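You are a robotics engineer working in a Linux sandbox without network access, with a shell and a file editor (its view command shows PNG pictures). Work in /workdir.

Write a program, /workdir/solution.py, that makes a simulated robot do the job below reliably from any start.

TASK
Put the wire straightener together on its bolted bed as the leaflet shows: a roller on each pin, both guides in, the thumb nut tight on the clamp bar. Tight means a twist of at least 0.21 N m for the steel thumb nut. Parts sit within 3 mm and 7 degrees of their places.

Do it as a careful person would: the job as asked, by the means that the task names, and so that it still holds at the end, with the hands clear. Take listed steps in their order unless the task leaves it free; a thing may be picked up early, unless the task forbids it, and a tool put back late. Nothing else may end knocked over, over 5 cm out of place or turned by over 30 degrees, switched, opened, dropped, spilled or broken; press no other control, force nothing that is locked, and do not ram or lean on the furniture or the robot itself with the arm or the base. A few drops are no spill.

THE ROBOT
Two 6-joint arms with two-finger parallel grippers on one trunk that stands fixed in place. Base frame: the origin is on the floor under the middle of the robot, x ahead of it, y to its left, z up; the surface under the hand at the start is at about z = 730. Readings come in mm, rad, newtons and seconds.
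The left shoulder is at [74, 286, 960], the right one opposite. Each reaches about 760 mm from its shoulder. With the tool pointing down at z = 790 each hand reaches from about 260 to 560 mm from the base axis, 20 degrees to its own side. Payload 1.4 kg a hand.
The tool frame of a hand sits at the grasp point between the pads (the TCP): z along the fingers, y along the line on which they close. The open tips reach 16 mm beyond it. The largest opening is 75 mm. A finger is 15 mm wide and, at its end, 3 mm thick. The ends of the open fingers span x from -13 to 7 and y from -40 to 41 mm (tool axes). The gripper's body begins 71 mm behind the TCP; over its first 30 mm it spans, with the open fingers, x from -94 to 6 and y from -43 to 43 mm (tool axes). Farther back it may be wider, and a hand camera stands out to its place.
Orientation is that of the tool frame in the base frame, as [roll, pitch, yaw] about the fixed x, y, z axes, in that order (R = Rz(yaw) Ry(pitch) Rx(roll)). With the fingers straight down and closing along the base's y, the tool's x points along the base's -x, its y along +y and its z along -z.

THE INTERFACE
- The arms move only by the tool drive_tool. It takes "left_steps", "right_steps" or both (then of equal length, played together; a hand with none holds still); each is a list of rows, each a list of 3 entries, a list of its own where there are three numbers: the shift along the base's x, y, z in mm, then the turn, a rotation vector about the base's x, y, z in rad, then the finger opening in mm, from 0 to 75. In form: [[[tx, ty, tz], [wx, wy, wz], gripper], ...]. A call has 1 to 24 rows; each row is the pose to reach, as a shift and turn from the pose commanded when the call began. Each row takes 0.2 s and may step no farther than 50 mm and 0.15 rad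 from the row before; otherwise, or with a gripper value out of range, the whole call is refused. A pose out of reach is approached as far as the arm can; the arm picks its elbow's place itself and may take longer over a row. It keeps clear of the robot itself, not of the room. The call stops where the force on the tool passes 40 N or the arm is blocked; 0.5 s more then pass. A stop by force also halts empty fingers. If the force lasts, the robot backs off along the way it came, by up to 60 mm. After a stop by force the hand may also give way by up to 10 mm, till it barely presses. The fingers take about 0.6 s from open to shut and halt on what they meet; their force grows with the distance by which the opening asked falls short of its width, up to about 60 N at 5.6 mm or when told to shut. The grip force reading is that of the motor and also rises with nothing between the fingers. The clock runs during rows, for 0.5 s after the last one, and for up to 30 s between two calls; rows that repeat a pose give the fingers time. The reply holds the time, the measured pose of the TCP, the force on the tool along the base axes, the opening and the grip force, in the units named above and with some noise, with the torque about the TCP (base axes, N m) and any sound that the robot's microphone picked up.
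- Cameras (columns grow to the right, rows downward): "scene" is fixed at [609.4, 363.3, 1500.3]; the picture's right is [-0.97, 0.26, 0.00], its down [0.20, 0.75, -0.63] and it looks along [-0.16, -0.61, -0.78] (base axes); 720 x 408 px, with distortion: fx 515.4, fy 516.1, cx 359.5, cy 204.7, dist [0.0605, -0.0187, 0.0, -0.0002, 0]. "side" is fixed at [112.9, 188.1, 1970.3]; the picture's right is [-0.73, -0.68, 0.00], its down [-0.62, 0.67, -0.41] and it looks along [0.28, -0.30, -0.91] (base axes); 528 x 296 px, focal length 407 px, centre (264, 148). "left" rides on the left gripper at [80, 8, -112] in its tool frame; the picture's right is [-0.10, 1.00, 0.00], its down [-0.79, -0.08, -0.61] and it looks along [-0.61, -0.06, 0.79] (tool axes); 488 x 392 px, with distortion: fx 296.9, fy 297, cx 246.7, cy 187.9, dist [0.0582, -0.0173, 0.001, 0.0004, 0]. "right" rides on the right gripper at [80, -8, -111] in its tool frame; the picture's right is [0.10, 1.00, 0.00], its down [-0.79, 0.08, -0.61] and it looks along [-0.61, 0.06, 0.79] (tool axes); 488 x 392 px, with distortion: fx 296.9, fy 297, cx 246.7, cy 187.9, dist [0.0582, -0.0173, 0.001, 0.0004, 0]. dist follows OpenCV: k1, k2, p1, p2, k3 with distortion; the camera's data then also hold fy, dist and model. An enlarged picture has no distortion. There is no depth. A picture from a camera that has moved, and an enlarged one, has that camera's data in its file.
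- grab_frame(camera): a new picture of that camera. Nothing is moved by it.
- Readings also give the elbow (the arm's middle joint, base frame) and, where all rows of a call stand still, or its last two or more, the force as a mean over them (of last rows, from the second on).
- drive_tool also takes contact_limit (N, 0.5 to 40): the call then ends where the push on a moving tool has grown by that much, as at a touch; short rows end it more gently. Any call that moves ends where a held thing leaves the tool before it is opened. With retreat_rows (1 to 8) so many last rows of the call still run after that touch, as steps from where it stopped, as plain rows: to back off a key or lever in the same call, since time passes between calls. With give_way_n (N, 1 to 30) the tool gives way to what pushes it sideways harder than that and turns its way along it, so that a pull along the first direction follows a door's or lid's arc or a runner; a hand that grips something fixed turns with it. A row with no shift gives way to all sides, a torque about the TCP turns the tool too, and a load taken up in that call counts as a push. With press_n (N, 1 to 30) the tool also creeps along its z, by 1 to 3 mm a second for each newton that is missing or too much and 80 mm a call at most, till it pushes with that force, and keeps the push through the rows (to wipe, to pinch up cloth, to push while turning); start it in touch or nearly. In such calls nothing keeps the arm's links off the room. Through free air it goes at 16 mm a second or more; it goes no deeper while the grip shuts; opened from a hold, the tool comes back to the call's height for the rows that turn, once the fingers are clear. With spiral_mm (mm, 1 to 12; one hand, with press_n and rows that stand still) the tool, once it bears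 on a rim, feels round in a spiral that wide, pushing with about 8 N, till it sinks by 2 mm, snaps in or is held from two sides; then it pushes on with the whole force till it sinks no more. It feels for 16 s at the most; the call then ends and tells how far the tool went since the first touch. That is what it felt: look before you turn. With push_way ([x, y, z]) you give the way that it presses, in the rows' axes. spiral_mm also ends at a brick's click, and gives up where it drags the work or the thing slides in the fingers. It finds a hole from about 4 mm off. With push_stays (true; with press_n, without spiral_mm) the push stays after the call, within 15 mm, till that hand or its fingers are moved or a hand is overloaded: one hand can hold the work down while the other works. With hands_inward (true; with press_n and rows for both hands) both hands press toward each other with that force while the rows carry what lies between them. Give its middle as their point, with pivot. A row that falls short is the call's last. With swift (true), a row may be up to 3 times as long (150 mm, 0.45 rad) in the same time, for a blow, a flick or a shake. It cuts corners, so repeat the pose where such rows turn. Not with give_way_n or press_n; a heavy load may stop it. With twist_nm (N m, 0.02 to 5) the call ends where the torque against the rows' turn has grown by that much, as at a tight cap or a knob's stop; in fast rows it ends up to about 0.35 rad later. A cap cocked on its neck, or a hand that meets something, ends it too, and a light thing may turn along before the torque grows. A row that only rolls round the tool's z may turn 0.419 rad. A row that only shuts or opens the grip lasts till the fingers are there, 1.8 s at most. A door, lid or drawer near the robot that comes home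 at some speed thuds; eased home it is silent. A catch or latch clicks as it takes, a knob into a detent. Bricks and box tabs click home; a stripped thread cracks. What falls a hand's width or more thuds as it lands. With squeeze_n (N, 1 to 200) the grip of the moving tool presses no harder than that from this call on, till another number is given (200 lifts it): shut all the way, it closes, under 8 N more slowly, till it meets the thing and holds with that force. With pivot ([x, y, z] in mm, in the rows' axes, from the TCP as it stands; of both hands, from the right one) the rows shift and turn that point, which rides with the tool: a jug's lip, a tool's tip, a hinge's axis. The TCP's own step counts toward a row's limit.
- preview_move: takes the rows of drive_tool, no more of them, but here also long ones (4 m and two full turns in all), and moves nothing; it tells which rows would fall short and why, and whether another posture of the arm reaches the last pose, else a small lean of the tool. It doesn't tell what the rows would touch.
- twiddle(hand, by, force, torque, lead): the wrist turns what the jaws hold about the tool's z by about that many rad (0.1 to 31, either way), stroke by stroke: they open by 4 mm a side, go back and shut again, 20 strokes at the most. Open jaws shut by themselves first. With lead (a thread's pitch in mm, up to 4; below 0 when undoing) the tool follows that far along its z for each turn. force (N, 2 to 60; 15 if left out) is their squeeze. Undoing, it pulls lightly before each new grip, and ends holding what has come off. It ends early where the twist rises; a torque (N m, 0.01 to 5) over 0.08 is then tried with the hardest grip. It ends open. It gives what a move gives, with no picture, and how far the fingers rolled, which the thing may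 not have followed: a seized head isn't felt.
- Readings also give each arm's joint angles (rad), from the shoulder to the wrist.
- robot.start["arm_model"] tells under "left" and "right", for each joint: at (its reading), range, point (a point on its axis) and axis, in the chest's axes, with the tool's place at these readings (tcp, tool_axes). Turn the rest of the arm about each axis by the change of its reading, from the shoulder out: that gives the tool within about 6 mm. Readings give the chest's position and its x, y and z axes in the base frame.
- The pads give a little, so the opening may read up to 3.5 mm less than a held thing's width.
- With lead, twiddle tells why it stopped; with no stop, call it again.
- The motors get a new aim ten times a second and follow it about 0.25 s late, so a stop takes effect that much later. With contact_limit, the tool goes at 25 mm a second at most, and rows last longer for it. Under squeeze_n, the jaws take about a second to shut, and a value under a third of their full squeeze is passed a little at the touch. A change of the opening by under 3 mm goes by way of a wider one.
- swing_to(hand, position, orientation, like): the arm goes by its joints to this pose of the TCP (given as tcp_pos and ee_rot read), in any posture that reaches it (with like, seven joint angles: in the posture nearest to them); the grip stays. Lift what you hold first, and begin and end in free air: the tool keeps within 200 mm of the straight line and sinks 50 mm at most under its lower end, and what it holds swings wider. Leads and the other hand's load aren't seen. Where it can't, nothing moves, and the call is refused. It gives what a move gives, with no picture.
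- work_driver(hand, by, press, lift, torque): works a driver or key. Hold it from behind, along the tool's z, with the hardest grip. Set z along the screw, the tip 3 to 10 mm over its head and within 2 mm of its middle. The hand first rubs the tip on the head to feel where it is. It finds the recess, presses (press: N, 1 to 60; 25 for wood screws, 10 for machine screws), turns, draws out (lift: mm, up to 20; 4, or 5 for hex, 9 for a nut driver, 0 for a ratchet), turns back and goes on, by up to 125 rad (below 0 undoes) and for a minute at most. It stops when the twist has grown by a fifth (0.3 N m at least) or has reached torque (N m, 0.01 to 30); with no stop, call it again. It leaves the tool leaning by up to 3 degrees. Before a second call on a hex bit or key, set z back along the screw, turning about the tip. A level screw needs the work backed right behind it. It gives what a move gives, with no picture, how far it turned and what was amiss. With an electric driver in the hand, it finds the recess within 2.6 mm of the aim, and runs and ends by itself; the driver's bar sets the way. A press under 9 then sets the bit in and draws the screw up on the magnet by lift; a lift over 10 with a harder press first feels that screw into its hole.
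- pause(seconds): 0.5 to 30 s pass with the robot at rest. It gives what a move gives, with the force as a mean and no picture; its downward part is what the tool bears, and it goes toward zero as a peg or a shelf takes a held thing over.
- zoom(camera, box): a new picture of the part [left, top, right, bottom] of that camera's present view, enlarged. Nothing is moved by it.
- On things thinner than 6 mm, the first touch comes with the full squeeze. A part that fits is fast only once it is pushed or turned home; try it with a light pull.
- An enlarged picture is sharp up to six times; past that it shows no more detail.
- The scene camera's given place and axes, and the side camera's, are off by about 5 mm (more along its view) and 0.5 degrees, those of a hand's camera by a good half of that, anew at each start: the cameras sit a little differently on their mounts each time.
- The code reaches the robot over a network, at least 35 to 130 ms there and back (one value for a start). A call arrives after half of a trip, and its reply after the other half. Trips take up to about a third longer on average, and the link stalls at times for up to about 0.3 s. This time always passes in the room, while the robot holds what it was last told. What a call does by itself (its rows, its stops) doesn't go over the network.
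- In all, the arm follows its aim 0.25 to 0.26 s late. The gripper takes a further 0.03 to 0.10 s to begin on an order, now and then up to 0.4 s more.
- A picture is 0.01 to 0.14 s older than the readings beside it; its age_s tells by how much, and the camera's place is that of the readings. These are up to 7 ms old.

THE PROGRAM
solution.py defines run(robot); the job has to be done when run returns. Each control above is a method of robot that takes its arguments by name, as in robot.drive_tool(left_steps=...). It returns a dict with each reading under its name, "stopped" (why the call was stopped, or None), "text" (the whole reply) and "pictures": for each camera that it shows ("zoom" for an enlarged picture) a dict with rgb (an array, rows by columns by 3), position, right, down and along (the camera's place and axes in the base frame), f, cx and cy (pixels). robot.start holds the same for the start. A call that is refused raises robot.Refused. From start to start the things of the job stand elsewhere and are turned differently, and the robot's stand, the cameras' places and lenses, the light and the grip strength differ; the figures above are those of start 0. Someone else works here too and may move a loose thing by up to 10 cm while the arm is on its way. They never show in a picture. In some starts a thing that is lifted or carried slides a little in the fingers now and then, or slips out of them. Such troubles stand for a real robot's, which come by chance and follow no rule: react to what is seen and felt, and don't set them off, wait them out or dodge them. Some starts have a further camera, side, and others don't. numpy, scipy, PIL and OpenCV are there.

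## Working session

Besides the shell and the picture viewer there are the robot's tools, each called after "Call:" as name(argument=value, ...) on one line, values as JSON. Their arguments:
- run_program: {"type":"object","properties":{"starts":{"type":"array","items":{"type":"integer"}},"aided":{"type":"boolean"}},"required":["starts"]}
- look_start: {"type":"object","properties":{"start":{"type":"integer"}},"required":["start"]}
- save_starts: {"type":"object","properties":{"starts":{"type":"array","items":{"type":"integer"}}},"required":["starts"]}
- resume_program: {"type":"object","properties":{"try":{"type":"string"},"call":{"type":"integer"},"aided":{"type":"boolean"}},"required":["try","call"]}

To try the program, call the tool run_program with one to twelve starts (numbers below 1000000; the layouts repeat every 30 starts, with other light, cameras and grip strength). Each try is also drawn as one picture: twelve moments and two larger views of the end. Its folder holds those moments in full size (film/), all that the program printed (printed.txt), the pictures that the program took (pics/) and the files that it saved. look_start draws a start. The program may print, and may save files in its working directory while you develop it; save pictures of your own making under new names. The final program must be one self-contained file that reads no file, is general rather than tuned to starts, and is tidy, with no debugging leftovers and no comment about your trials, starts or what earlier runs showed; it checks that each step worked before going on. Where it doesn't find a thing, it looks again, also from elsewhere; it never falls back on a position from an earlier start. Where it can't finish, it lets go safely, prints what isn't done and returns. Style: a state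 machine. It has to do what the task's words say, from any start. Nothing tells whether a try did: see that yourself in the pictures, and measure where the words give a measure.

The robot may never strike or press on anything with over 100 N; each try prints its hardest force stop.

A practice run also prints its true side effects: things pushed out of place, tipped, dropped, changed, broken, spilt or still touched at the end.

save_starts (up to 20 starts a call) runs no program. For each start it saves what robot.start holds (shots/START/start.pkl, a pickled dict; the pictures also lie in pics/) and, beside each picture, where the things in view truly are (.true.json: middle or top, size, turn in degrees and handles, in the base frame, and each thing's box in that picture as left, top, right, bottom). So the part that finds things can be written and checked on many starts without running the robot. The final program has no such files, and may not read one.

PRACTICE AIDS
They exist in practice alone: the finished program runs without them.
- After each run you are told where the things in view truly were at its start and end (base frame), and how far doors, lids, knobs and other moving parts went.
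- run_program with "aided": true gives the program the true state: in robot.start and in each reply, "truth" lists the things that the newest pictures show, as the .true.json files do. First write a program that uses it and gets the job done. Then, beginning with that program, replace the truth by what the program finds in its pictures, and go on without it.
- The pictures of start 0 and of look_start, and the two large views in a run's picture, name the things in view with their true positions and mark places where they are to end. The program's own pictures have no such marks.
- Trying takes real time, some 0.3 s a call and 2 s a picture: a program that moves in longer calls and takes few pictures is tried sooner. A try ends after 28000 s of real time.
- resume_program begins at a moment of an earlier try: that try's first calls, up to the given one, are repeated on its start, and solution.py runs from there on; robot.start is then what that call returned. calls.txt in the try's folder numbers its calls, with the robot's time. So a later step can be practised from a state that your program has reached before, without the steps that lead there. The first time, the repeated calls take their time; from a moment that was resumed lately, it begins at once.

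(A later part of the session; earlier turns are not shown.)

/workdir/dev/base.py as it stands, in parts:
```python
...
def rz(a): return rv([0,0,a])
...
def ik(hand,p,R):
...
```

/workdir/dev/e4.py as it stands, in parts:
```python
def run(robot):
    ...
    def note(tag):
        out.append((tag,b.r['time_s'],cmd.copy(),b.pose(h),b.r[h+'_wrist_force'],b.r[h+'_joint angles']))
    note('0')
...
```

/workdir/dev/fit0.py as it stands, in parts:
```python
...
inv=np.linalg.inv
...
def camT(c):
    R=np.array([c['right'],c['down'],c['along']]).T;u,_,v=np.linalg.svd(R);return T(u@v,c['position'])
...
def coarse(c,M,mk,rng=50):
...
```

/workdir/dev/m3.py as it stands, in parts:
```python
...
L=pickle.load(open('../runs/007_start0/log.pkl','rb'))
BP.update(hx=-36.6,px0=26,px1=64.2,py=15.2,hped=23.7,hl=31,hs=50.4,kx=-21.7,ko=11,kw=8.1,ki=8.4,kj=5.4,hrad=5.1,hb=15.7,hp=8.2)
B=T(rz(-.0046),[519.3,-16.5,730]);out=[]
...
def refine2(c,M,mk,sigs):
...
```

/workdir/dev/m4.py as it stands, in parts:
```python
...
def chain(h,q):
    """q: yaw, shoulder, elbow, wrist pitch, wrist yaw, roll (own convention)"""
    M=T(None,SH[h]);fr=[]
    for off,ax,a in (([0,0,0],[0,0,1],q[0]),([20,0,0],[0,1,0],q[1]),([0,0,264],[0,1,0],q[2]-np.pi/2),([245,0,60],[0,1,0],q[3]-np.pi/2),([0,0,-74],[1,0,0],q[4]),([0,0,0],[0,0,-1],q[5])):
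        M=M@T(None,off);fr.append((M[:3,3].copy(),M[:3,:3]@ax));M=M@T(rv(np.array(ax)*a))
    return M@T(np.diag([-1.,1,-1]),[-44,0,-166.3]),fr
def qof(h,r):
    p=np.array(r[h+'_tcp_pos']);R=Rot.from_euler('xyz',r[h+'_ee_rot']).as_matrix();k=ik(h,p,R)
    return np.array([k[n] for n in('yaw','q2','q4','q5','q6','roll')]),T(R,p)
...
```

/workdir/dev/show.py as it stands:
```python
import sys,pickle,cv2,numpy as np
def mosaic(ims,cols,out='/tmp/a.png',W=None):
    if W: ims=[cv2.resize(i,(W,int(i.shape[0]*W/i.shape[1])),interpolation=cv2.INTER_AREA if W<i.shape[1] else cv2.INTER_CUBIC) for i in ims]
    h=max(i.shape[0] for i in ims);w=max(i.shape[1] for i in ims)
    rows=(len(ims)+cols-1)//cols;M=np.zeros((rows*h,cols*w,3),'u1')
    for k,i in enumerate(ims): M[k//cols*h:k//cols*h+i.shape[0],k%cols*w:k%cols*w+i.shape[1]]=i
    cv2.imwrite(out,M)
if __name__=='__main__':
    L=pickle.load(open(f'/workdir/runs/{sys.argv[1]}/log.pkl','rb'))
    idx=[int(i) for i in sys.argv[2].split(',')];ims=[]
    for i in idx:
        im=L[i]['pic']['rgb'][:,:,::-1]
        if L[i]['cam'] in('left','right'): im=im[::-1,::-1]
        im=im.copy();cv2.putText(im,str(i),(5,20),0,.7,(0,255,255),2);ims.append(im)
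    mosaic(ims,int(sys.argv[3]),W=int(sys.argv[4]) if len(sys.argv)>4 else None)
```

```bash
cd /workdir/dev; cat > m8.py <<'E'
from fit0 import *
from m4 import *
from show import mosaic
s=open('m3.py').read();exec(s[s.index('BP.update'):s.index('E={}')])
ims=[]
for run in ('009_start0','009_start30'):
    L=pickle.load(open(f'../runs/{run}/log.pkl','rb'));h='right';D=[];E=np.eye(4)
    for i,l in enumerate(L):
        q,M=qof(h,l['r']);c=l['pic'];C=camT(c)
        if i==0:X=inv(M)@C;N=coarse(c,inv(C)@B,bed);N=refine2(c,N,bed,[4,3,2])[0]
        else:N=inv(C@E)@B
        N,sc,n=refine2(c,N,bed,[2,1.4,1,.7]);Ct=B@inv(N);E=inv(C)@Ct
        Tt=Ct@inv(X);k=ik(h,Tt[:3,3],Tt[:3,:3]);qt=np.array([k[n] for n in('yaw','q2','q4','q5','q6','roll')])
        Tp=C@inv(X);k=ik(h,Tp[:3,3],Tp[:3,:3]);qp=np.array([k[n] for n in('yaw','q2','q4','q5','q6','roll')])
        fr=chain(h,q)[1];F=np.array(l['r'][h+'_wrist_force']);Mo=np.array(l['r'][h+'_moment'])
        tau=[a@(np.cross((M[:3,3]-o)/1000,F)+Mo) for o,a in fr]
        D.append([l['tag'],q,qp,qt,tau])
    D=np.array(D);pickle.dump(D,open(f'/tmp/{run}.pkl','wb'))
    for j in range(6):
        e=D[:,0,j]-D[:,1,j];k=np.polyfit(e,D[:,4,j],1);print(j,'K',k,'res',np.std(D[:,4,j]-np.polyval(k,e)).round(3),'lag',np.degrees([e.min(),e.max()]),'creep',np.degrees(np.std(D[:,2,j]-D[:,1,j])).round(3))
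        im=np.full((230,640,3),255,'u1');A=np.degrees(D[:,:4,j]-D[:,:4,j].mean(0));A[:,1]+=np.degrees(-e.mean());A[:,2]+=np.degrees(-e.mean());sc=100/abs(A[:,0]).max()
        for y,col in((A[:,0],(0,0,0)),(A[:,2],(0,0,255)),(A[:,3],(255,0,0))):cv2.polylines(im,[np.c_[np.arange(len(y))*9+5,115-y*sc].astype('i4')],False,col,1,cv2.LINE_AA)
        cv2.putText(im,f'{j} {100/sc:.1f}',(5,20),0,.6,0);ims.append(im)
mosaic(ims,3)
E
python3 m8.py
```

```text
0 K [-21.9   0. ] res 0.28 lag [-0.16  0.19] creep 0.022
1 K [-31.63   0.05] res 0.558 lag [-0.64  0.6 ] creep 0.054
2 K [7.66 0.06] res 0.827 lag [-1.19  1.11] creep 0.108
3 K [-7.78  0.02] res 0.64 lag [-1.14  0.97] creep 0.092
4 K [-4.25  0.  ] res 0.092 lag [-0.61  0.61] creep 0.047
5 K [-3.14 -0.  ] res 0.03 lag [-0.77  0.85] creep 0.04
0 K [-7.87  0.05] res 0.284 lag [-0.18  0.22] creep 0.022
1 K [-40.3    0.08] res 0.477 lag [-0.93  0.74] creep 0.058
2 K [30.02  0.06] res 0.772 lag [-1.22  1.19] creep 0.121
3 K [-14.03   0.02] res 0.607 lag [-1.08  1.22] creep 0.095
4 K [-4.76  0.01] res 0.091 lag [-0.58  0.66] creep 0.045
5 K [-3.3  0. ] res 0.027 lag [-0.71  0.73] creep 0.039
```

View /tmp/a.png

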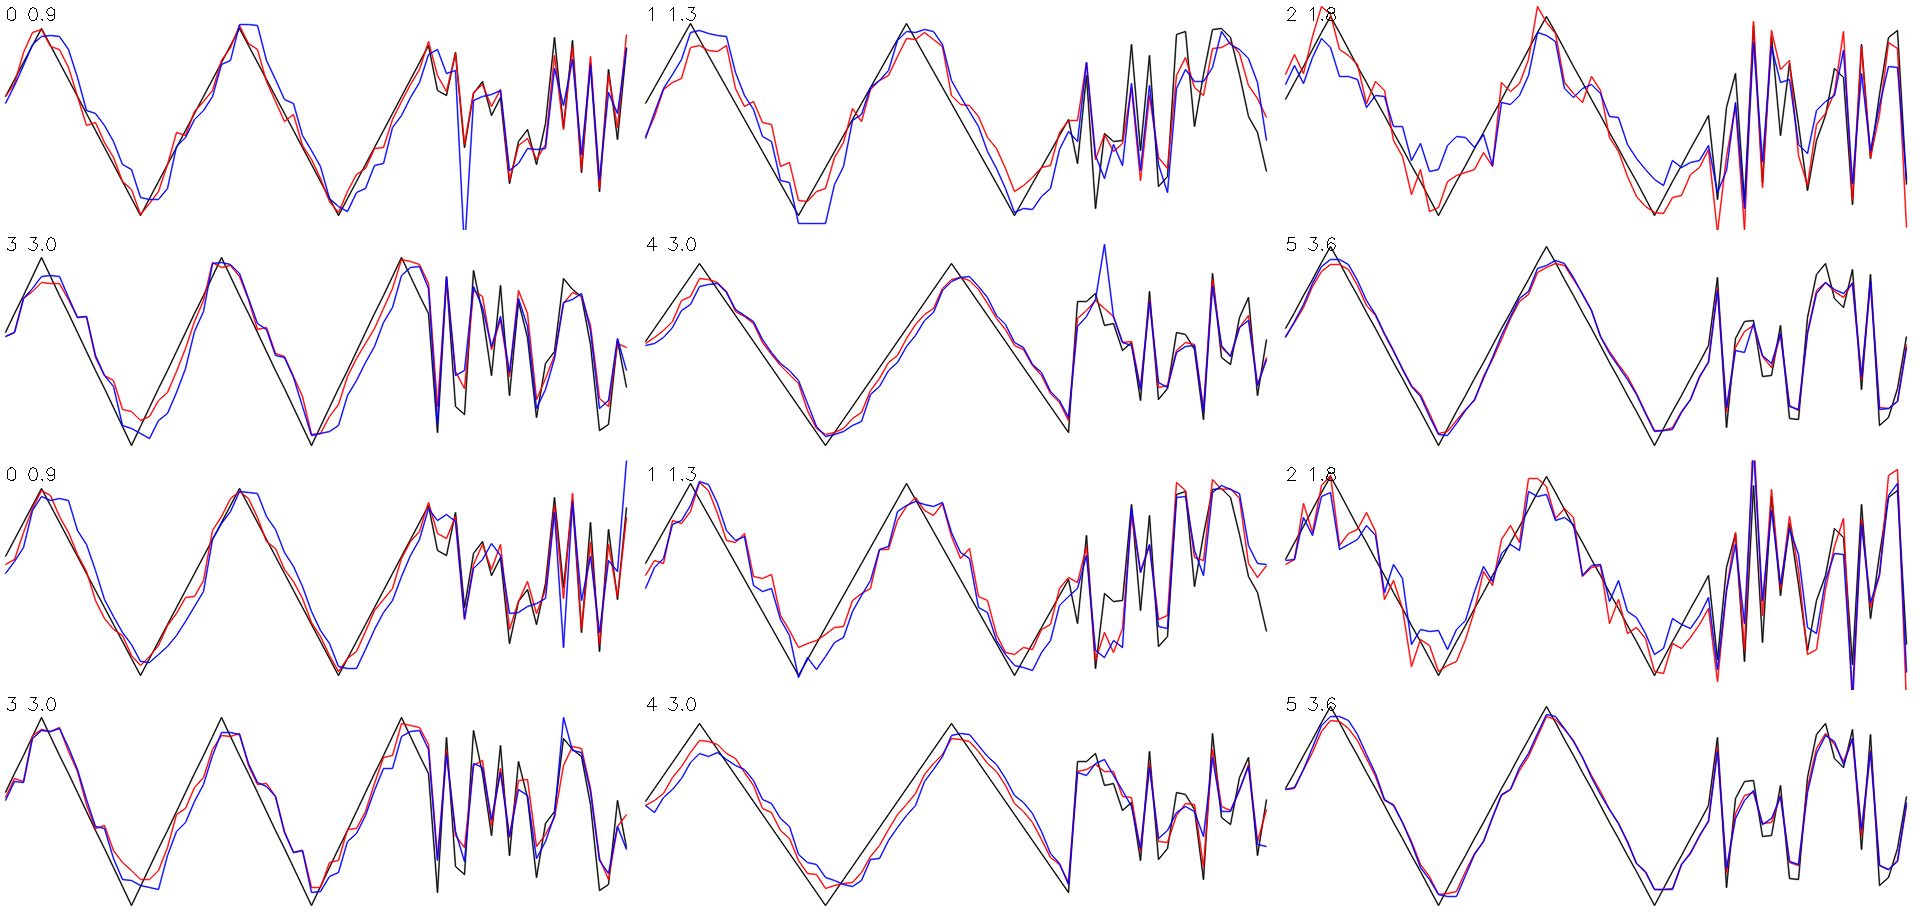

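```bash
cd /workdir/dev; cat > m9.py <<'E'
from m4 import *
D=pickle.load(open('/tmp/009_start0.pkl','rb'));L=pickle.load(open('../runs/009_start0/log.pkl','rb'))
P=np.array([[chain('right',q)[0][:3,3] for q in d[:4]] for d in D]);P[:,3]-=(P[:,3]-P[:,2]).mean(0)
R=rz(-.5)
for i in list(range(1,22))+list(range(56,70)):
    print(i,'dq',np.degrees(D[i,0]-D[i-1,0])[1:4],'lag',np.degrees(D[i,1]-D[i,0])[:5],'dcmd',(R@(P[i,0]-P[i-1,0])).round(1),'err',(R@(P[i,1]-P[i,0])).round(1),'creep',(R@(P[i,2]-P[i,1])).round(1),'true',(R@(P[i,3]-P[i,2])).round(1),'F',(R@L[i]['r']['right_wrist_force']).round(0))
E
python3 m9.py
```

```text
1 dq [0.2  0.29 0.56] lag [-0.04 -0.43  0.61 -0.65 -0.26] dcmd [-4.2  3.1 -4.1] err [ 0.4 -1.4  1.3] creep [ 0.1 -0.2  0.3] true [ 0.3 -0.6  0.3] F [-4. -0.  0.]
2 dq [0.2  0.29 0.56] lag [ 0.05 -0.23 -0.09 -0.12 -0.36] dcmd [-4.2  3.  -4. ] err [ 1.5 -0.9  2.7] creep [ 0.1 -0.1  0.4] true [ 0.5 -1.6  0.6] F [-3.  0. -0.]
3 dq [0.2  0.29 0.56] lag [ 0.1  -0.23  0.02 -0.34 -0.49] dcmd [-4.3  3.  -3.9] err [ 1.8 -0.7  2.3] creep [-0.4 -0.2  0.3] true [ 0.9 -1.4  0.7] F [-6. -0.  0.]
4 dq [0.2  0.29 0.56] lag [ 0.   -0.47  0.42 -0.7  -0.4 ] dcmd [-4.4  3.  -3.8] err [ 1.8 -1.3  2.6] creep [-0.1 -0.2  0.3] true [ 1.2 -1.3  0.4] F [ 1. -1.  0.]
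5 dq [ 0.2   0.29 -0.56] lag [-0.01 -0.34  0.03 -0.17 -0.57] dcmd [ 0.3  0.1 -2.7] err [ 1.4 -2.3  2.9] creep [-0.  -0.3 -0. ] true [1.1 0.4 1. ] F [-3. -0.  1.]
6 dq [-0.2  -0.29 -0.56] lag [ 0.12 -0.06 -0.3   0.37 -0.36] dcmd [ 4.3 -0.8  3.9] err [ 0.3 -0.   1.8] creep [-0.1 -0.4  0.3] true [0.9 0.5 0.6] F [ 2. -0.  1.]
7 dq [-0.2  -0.29 -0.56] lag [ 0.15  0.09 -0.12  0.4  -0.1 ] dcmd [ 4.3 -3.   3.9] err [-1.2  1.3 -0.6] creep [-0.2 -0.4  0.4] true [0.7 1.3 0.1] F [ 3. -0.  0.]
8 dq [-0.2  -0.29 -0.56] lag [ 0.01  0.3  -0.08  0.54  0.24] dcmd [ 4.3 -3.1  4. ] err [-2.5  1.1 -2.9] creep [-0.1 -0.5  0.3] true [ 0.4  1.8 -0.2] F [ 1. -1. -0.]
9 dq [-0.2  -0.29 -0.56] lag [-0.12  0.58 -0.49  1.14  0.36] dcmd [ 4.2 -3.1  4.1] err [-3.5  0.2 -3.9] creep [-0.1 -0.4  0.2] true [-0.1  1.5 -0.4] F [-0.  0. -2.]
10 dq [-0.2  -0.29 -0.56] lag [0.12 0.09 0.49 0.21 0.11] dcmd [ 4.2 -3.1  4.2] err [-3.5  1.8 -3.8] creep [ 0.  -0.6  0.2] true [ 0.1  1.1 -0.4] F [ 5.  0. -0.]
11 dq [-0.2  -0.29 -0.56] lag [0.07 0.17 0.37 0.45 0.27] dcmd [ 4.1 -3.1  4.2] err [-4.   1.9 -4.3] creep [-0.2 -0.4  0.1] true [-0.2  1.8 -0.5] F [ 1.  1. -1.]
12 dq [-0.2  -0.29 -0.56] lag [ 0.05  0.38 -0.16  0.87  0.58] dcmd [ 4.  -3.1  4.3] err [-3.4  2.5 -3.9] creep [ 0.1 -0.3 -0. ] true [-0.7  1.8 -0.1] F [-0.  1. -1.]
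13 dq [-0.2  -0.29 -0.56] lag [ 0.03  0.34 -0.14  0.52  0.37] dcmd [ 4.  -3.2  4.4] err [-2.   1.7 -3.2] creep [ 0.  -0.6  0.2] true [-0.8  1.9 -0.5] F [ 0. -0. -1.]
14 dq [-0.2  -0.29 -0.56] lag [ 0.08  0.52 -0.5   0.95  0.37] dcmd [ 3.9 -3.2  4.5] err [-2.3  2.2 -3.5] creep [-0.3 -0.2  0.1] true [-0.7  2.1 -0.4] F [-1.  0. -1.]
15 dq [-0.2  -0.29  0.56] lag [0.01 0.24 0.15 0.24 0.36] dcmd [-0.5 -3.1  2.8] err [-2.   1.7 -3.6] creep [-0.1 -0.1  0.3] true [-0.7  2.  -0.4] F [ 5.  0. -1.]
16 dq [-0.2  -0.29  0.56] lag [-0.05  0.44 -0.21 -0.26  0.61] dcmd [-0.5 -0.   2.8] err [ 1.3  1.7 -2.5] creep [ 0.  -0.5  0.2] true [-0.7  0.9 -0.8] F [ 3.  0. -0.]
17 dq [-0.2  -0.29  0.56] lag [-0.08  0.22  0.08 -0.37  0.59] dcmd [-0.5 -0.   2.8] err [ 0.8  1.3 -2. ] creep [-0.3 -0.3  0.3] true [-0.6 -0.3 -0.7] F [ 5. -1.  1.]
18 dq [0.2  0.29 0.56] lag [-0.03  0.04  0.17 -0.58  0.23] dcmd [-3.9  0.9 -4.4] err [ 1.4  0.3 -0.5] creep [-0.2  0.1  0.4] true [-0.5 -1.5 -0.7] F [ 3. -1. -1.]
19 dq [0.2  0.29 0.56] lag [ 0.13 -0.17  0.2  -0.62  0.1 ] dcmd [-4.   0.9 -4.4] err [1.9 1.3 1.4] creep [ 0.1 -0.2  0.1] true [-0.5 -1.  -0. ] F [-1. -1. -0.]
20 dq [0.2  0.29 0.56] lag [-0.03 -0.16 -0.36 -0.29  0.33] dcmd [-4.   0.9 -4.3] err [3.2 0.3 4. ] creep [-0.3 -0.6  0.2] true [-0.1 -0.2  0.4] F [-1.  1.  1.]
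21 dq [0.2  0.29 0.56] lag [ 0.02 -0.12 -0.33 -0.25 -0.01] dcmd [-4.   3.1 -4.3] err [ 2.8 -0.4  3.3] creep [-0.1 -0.3  0.1] true [-0.1 -0.7  0.3] F [-5.  1. -1.]
56 dq [ 1.19  1.27 -3.25] lag [ 0.04 -0.47  0.04  0.56 -0.28] dcmd [  4.2  -0.9 -13.8] err [-1.4 -0.   3.4] creep [-0.1 -0.3  0.4] true [0.4 1.  0.7] F [0. 0. 1.]
57 dq [-1.64 -1.08  2.78] lag [-0.04  0.35 -0.56  0.33  0.4 ] dcmd [-2.5 -5.6 17.5] err [ 0.8  1.  -0.6] creep [-0.1 -0.4  0.1] true [ 0.  -1.  -0.9] F [ 5.  0. -1.]
58 dq [ 0.12 -1.15 -1.08] lag [-0.1   0.07  0.12  0.73  0.12] dcmd [10.   4.9  6.9] err [-3.7 -1.1 -2.4] creep [ 0.1 -0.2  0.3] true [-0.6 -0.9 -0.6] F [ 3. -1. -1.]
59 dq [ 1.78  0.88 -2.37] lag [ 0.02 -0.6   0.46  0.41 -0.49] dcmd [  1.7   2.8 -18.2] err [-2.8 -1.7  2.3] creep [ 0.2 -0.1  0.5] true [-0.3  0.8  0.7] F [-4.  0.  0.]
60 dq [0.03 0.43 1.6 ] lag [-0.19 -0.28  0.02 -0.45 -0.27] dcmd [-8.7  3.9 -4.9] err [ 2.3 -3.1  3.1] creep [-0.1 -0.3  0.5] true [ 0.1 -0.6  0.8] F [1. 0. 0.]
61 dq [-1.19  0.83  0.36] lag [-0.16  0.55 -0.53 -0.02  0.13] dcmd [-3.2  5.4  5.8] err [ 1.6 -0.9 -2. ] creep [-0.2 -0.3  0.3] true [ 0.  -1.2 -0.2] F [-1. -1. -1.]
62 dq [ 0.66 -0.15  2.17] lag [ 0.02 -0.31  0.9  -0.83  0.26] dcmd [ -9.6 -14.3  -7.6] err [-0.5  1.2 -1.2] creep [-0.  -0.5  0.3] true [ 0.9  2.2 -0.5] F [-2. -0. -1.]
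63 dq [ 0.56 -2.23 -0.34] lag [-0.06 -0.26  0.08 -0.09 -0.22] dcmd [11.5 21.4  7.5] err [ 0.6 -1.6  2. ] creep [-0.1 -0.1  0.1] true [ 0.1 -1.7  1. ] F [-3. -0.  0.]
64 dq [ 0.01  2.8  -0.21] lag [ 0.02 -0.15 -0.17  0.09  0.26] dcmd [-13.7 -22.3 -15.2] err [0.9 1.3 2.1] creep [-0.2 -0.   0.5] true [1.2 1.8 0.2] F [2. 0. 1.]
65 dq [-0.12 -2.   -1.42] lag [ 0.05 -0.1   0.13  0.41  0.28] dcmd [16.6 12.5 13.6] err [-2.1  1.  -0.3] creep [-0.3 -0.4  0.3] true [ 0.1 -0.7 -0.2] F [4. 1. 0.]
66 dq [-0.46  1.11 -2.55] lag [ 0.03  0.25 -0.27  0.86 -0.27] dcmd [  5.4 -11.9   1.4] err [-2.6  0.1 -1.9] creep [-0.2 -0.4  0.4] true [-0.3  1.1 -0.6] F [-2.  1. -1.]
67 dq [-0.53  1.01  0.19] lag [-0.06  0.43 -0.16  0.64 -0.52] dcmd [-4.7 13.  -1.1] err [-2.7 -1.9 -3.9] creep [-0.  -0.2  0.3] true [-0.1 -1.9 -0.7] F [ 4. -0. -1.]
68 dq [-0.2   0.12  2.48] lag [ 0.11  0.34 -0.17 -0.15  0.25] dcmd [-10.3 -13.9  -2. ] err [ 0.8  1.4 -1.9] creep [ 0.1 -0.2  0.1] true [ 0.2  1.5 -0.7] F [-1. -0. -2.]
69 dq [-0.49 -2.69 -1.37] lag [ 0.12  0.64 -0.62  1.08 -0.55] dcmd [20.1 14.6 21.6] err [-2.5 -0.7 -3.9] creep [ 0.1 -0.2  0.6] true [-0.9 -1.6 -1.3] F [-0.  0. -2.]
```

```bash
cd /workdir; ls; ls dev runs; cat dev/base.py
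```

```text
dev
pics
runs
shots
solution.py
start0
dev:
base.py
cal.pkl
e1.py
e2.py
e3.py
e4.py
e5.py
fit0.py
kin0.py
m1.py
m2.py
m3.py
m4.py
m5.py
m6.py
m7.py
m8.py
m9.py
show.py

runs:
002_start0
003_start0
005_start0
006_start0
007_start0
008_start14
008_start19
008_start5
008_start9
009_start0
009_start30
import numpy as np, cv2, pickle
from scipy.spatial.transform import Rotation as Rot
np.set_printoptions(precision=2,suppress=True,linewidth=160)
def rv(v): return Rot.from_rotvec(v).as_matrix()
def rlog(R): return Rot.from_matrix(R).as_rotvec()
def rz(a): return rv([0,0,a])
def toolR(az,tilt):
    """fingers lean by tilt toward azimuth az; closing level"""
    return rz(az)@rv([0,-tilt,0])@np.diag([-1.,1,-1])
SH={'left':np.array([60,300,960.]),'right':np.array([60,-300,960.])}
def ik(hand,p,R):
    w6=p-166.3*R[:,2]-44*R[:,0]-SH[hand]
    yaw=np.arctan2(w6[1],w6[0]);Rl=rz(-yaw)@R;z=Rl[:,2]
    pitch=np.arctan2(z[0],-z[2]);q6=np.arcsin(z[1])
    u=np.array([np.cos(pitch),0,np.sin(pitch)]);v=np.cross(z,-u)
    roll=np.arctan2(Rl[:,0]@v,-Rl[:,0]@u)
    r=np.hypot(w6[0],w6[1])-20-74*np.sin(pitch);h=w6[2]+74*np.cos(pitch)
    d=np.hypot(r,h);L2=np.hypot(245,60)
    c=np.clip((d*d-264**2-L2**2)/(2*264*L2),-1,1);bend=np.arccos(c)
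    a1=np.arctan2(h,r)+np.arctan2(L2*np.sin(bend),264+L2*c)
    a2=a1-bend-np.arctan2(60,245)
    q2=np.pi/2-a1;q4=np.pi/2+q2+a2*0+(a1-a2-np.pi/2)-q2
    return dict(yaw=yaw,q2=q2,q4=q4,q5=np.pi/2+a2-pitch,q6=q6,roll=roll,d=d)
class Bot:
    def __init__(s,robot):
        s.robot=robot;s.r=robot.start;s.g={h:robot.start[h+'_opening'] for h in SH};s.g={h:min(75,v) for h,v in s.g.items()};s.log=[]
    def pose(s,h): return np.array(s.r[h+'_tcp_pos']),Rot.from_euler('xyz',s.r[h+'_ee_rot']).as_matrix()
    def rel(s,h,dp,dw,g=None,v=30,w=.1,hold=0,**k):
        if g is not None:s.g[h]=g
        dp=np.array(dp,float);dw=np.array(dw,float)
        n=int(max(1,np.ceil(max(np.linalg.norm(dp)/v,np.linalg.norm(dw)/w))))
        assert n+hold<=24,n
        rows=[[(dp*min(1,i/n)).tolist(),(dw*min(1,i/n)).tolist(),s.g[h]] for i in range(1,n+1+hold)]
        s.r=s.robot.drive_tool(**{h+'_steps':rows},**k)
        ex=[l for l in s.r['text'].split('\n') if not l.startswith(('left_','right_','time_s','chest','right joints','left joints'))]
        if ex or s.r['stopped']:print('  !',s.r['stopped'],ex)
        return s.r
    def go(s,h,p,R,g=None,it=1,**k):
        for i in range(it):
            p0,R0=s.pose(h);s.rel(h,p-p0,rlog(R@R0.T),g,**k)
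        pass
    def pic(s,cam,box=None,tag=''):
        r=s.robot.grab_frame(camera=cam) if box is None else s.robot.zoom(camera=cam,box=[int(b) for b in box])
        c=list(r['pictures'].values())[0];s.log.append(dict(tag=tag,cam=cam,box=box,pic=c,truth=r.get('truth'),r={k:v for k,v in s.r.items() if k not in('pictures','truth')}))
        return c
    def save(s): pickle.dump(s.log,open('log.pkl','wb'))
def proj(c,P):
    d=np.asarray(P,float)-np.array(c['position']); x=d@np.array(c['right']);y=d@np.array(c['down']);z=d@np.array(c['along'])
    x=x/z;y=y/z
    if 'dist' in c:
        k1,k2,p1,p2,k3=c['dist'];r2=x*x+y*y;g=1+k1*r2+k2*r2*r2
        x,y=x*g+2*p1*x*y+p2*(r2+2*x*x),y*g+p1*(r2+2*y*y)+2*p2*x*y
    return np.stack([c['cx']+c['f']*x,c['cy']+c.get('fy',c['f'])*y],-1)
def boxat(c,P,zoom):
    H,W=c['rgb'].shape[:2];u,v=proj(c,P);w=W/zoom;h=H/zoom
    u=np.clip(u,w/2,W-w/2);v=np.clip(v,h/2,H-h/2)
    return [u-w/2,v-h/2,u+w/2,v+h/2]
```

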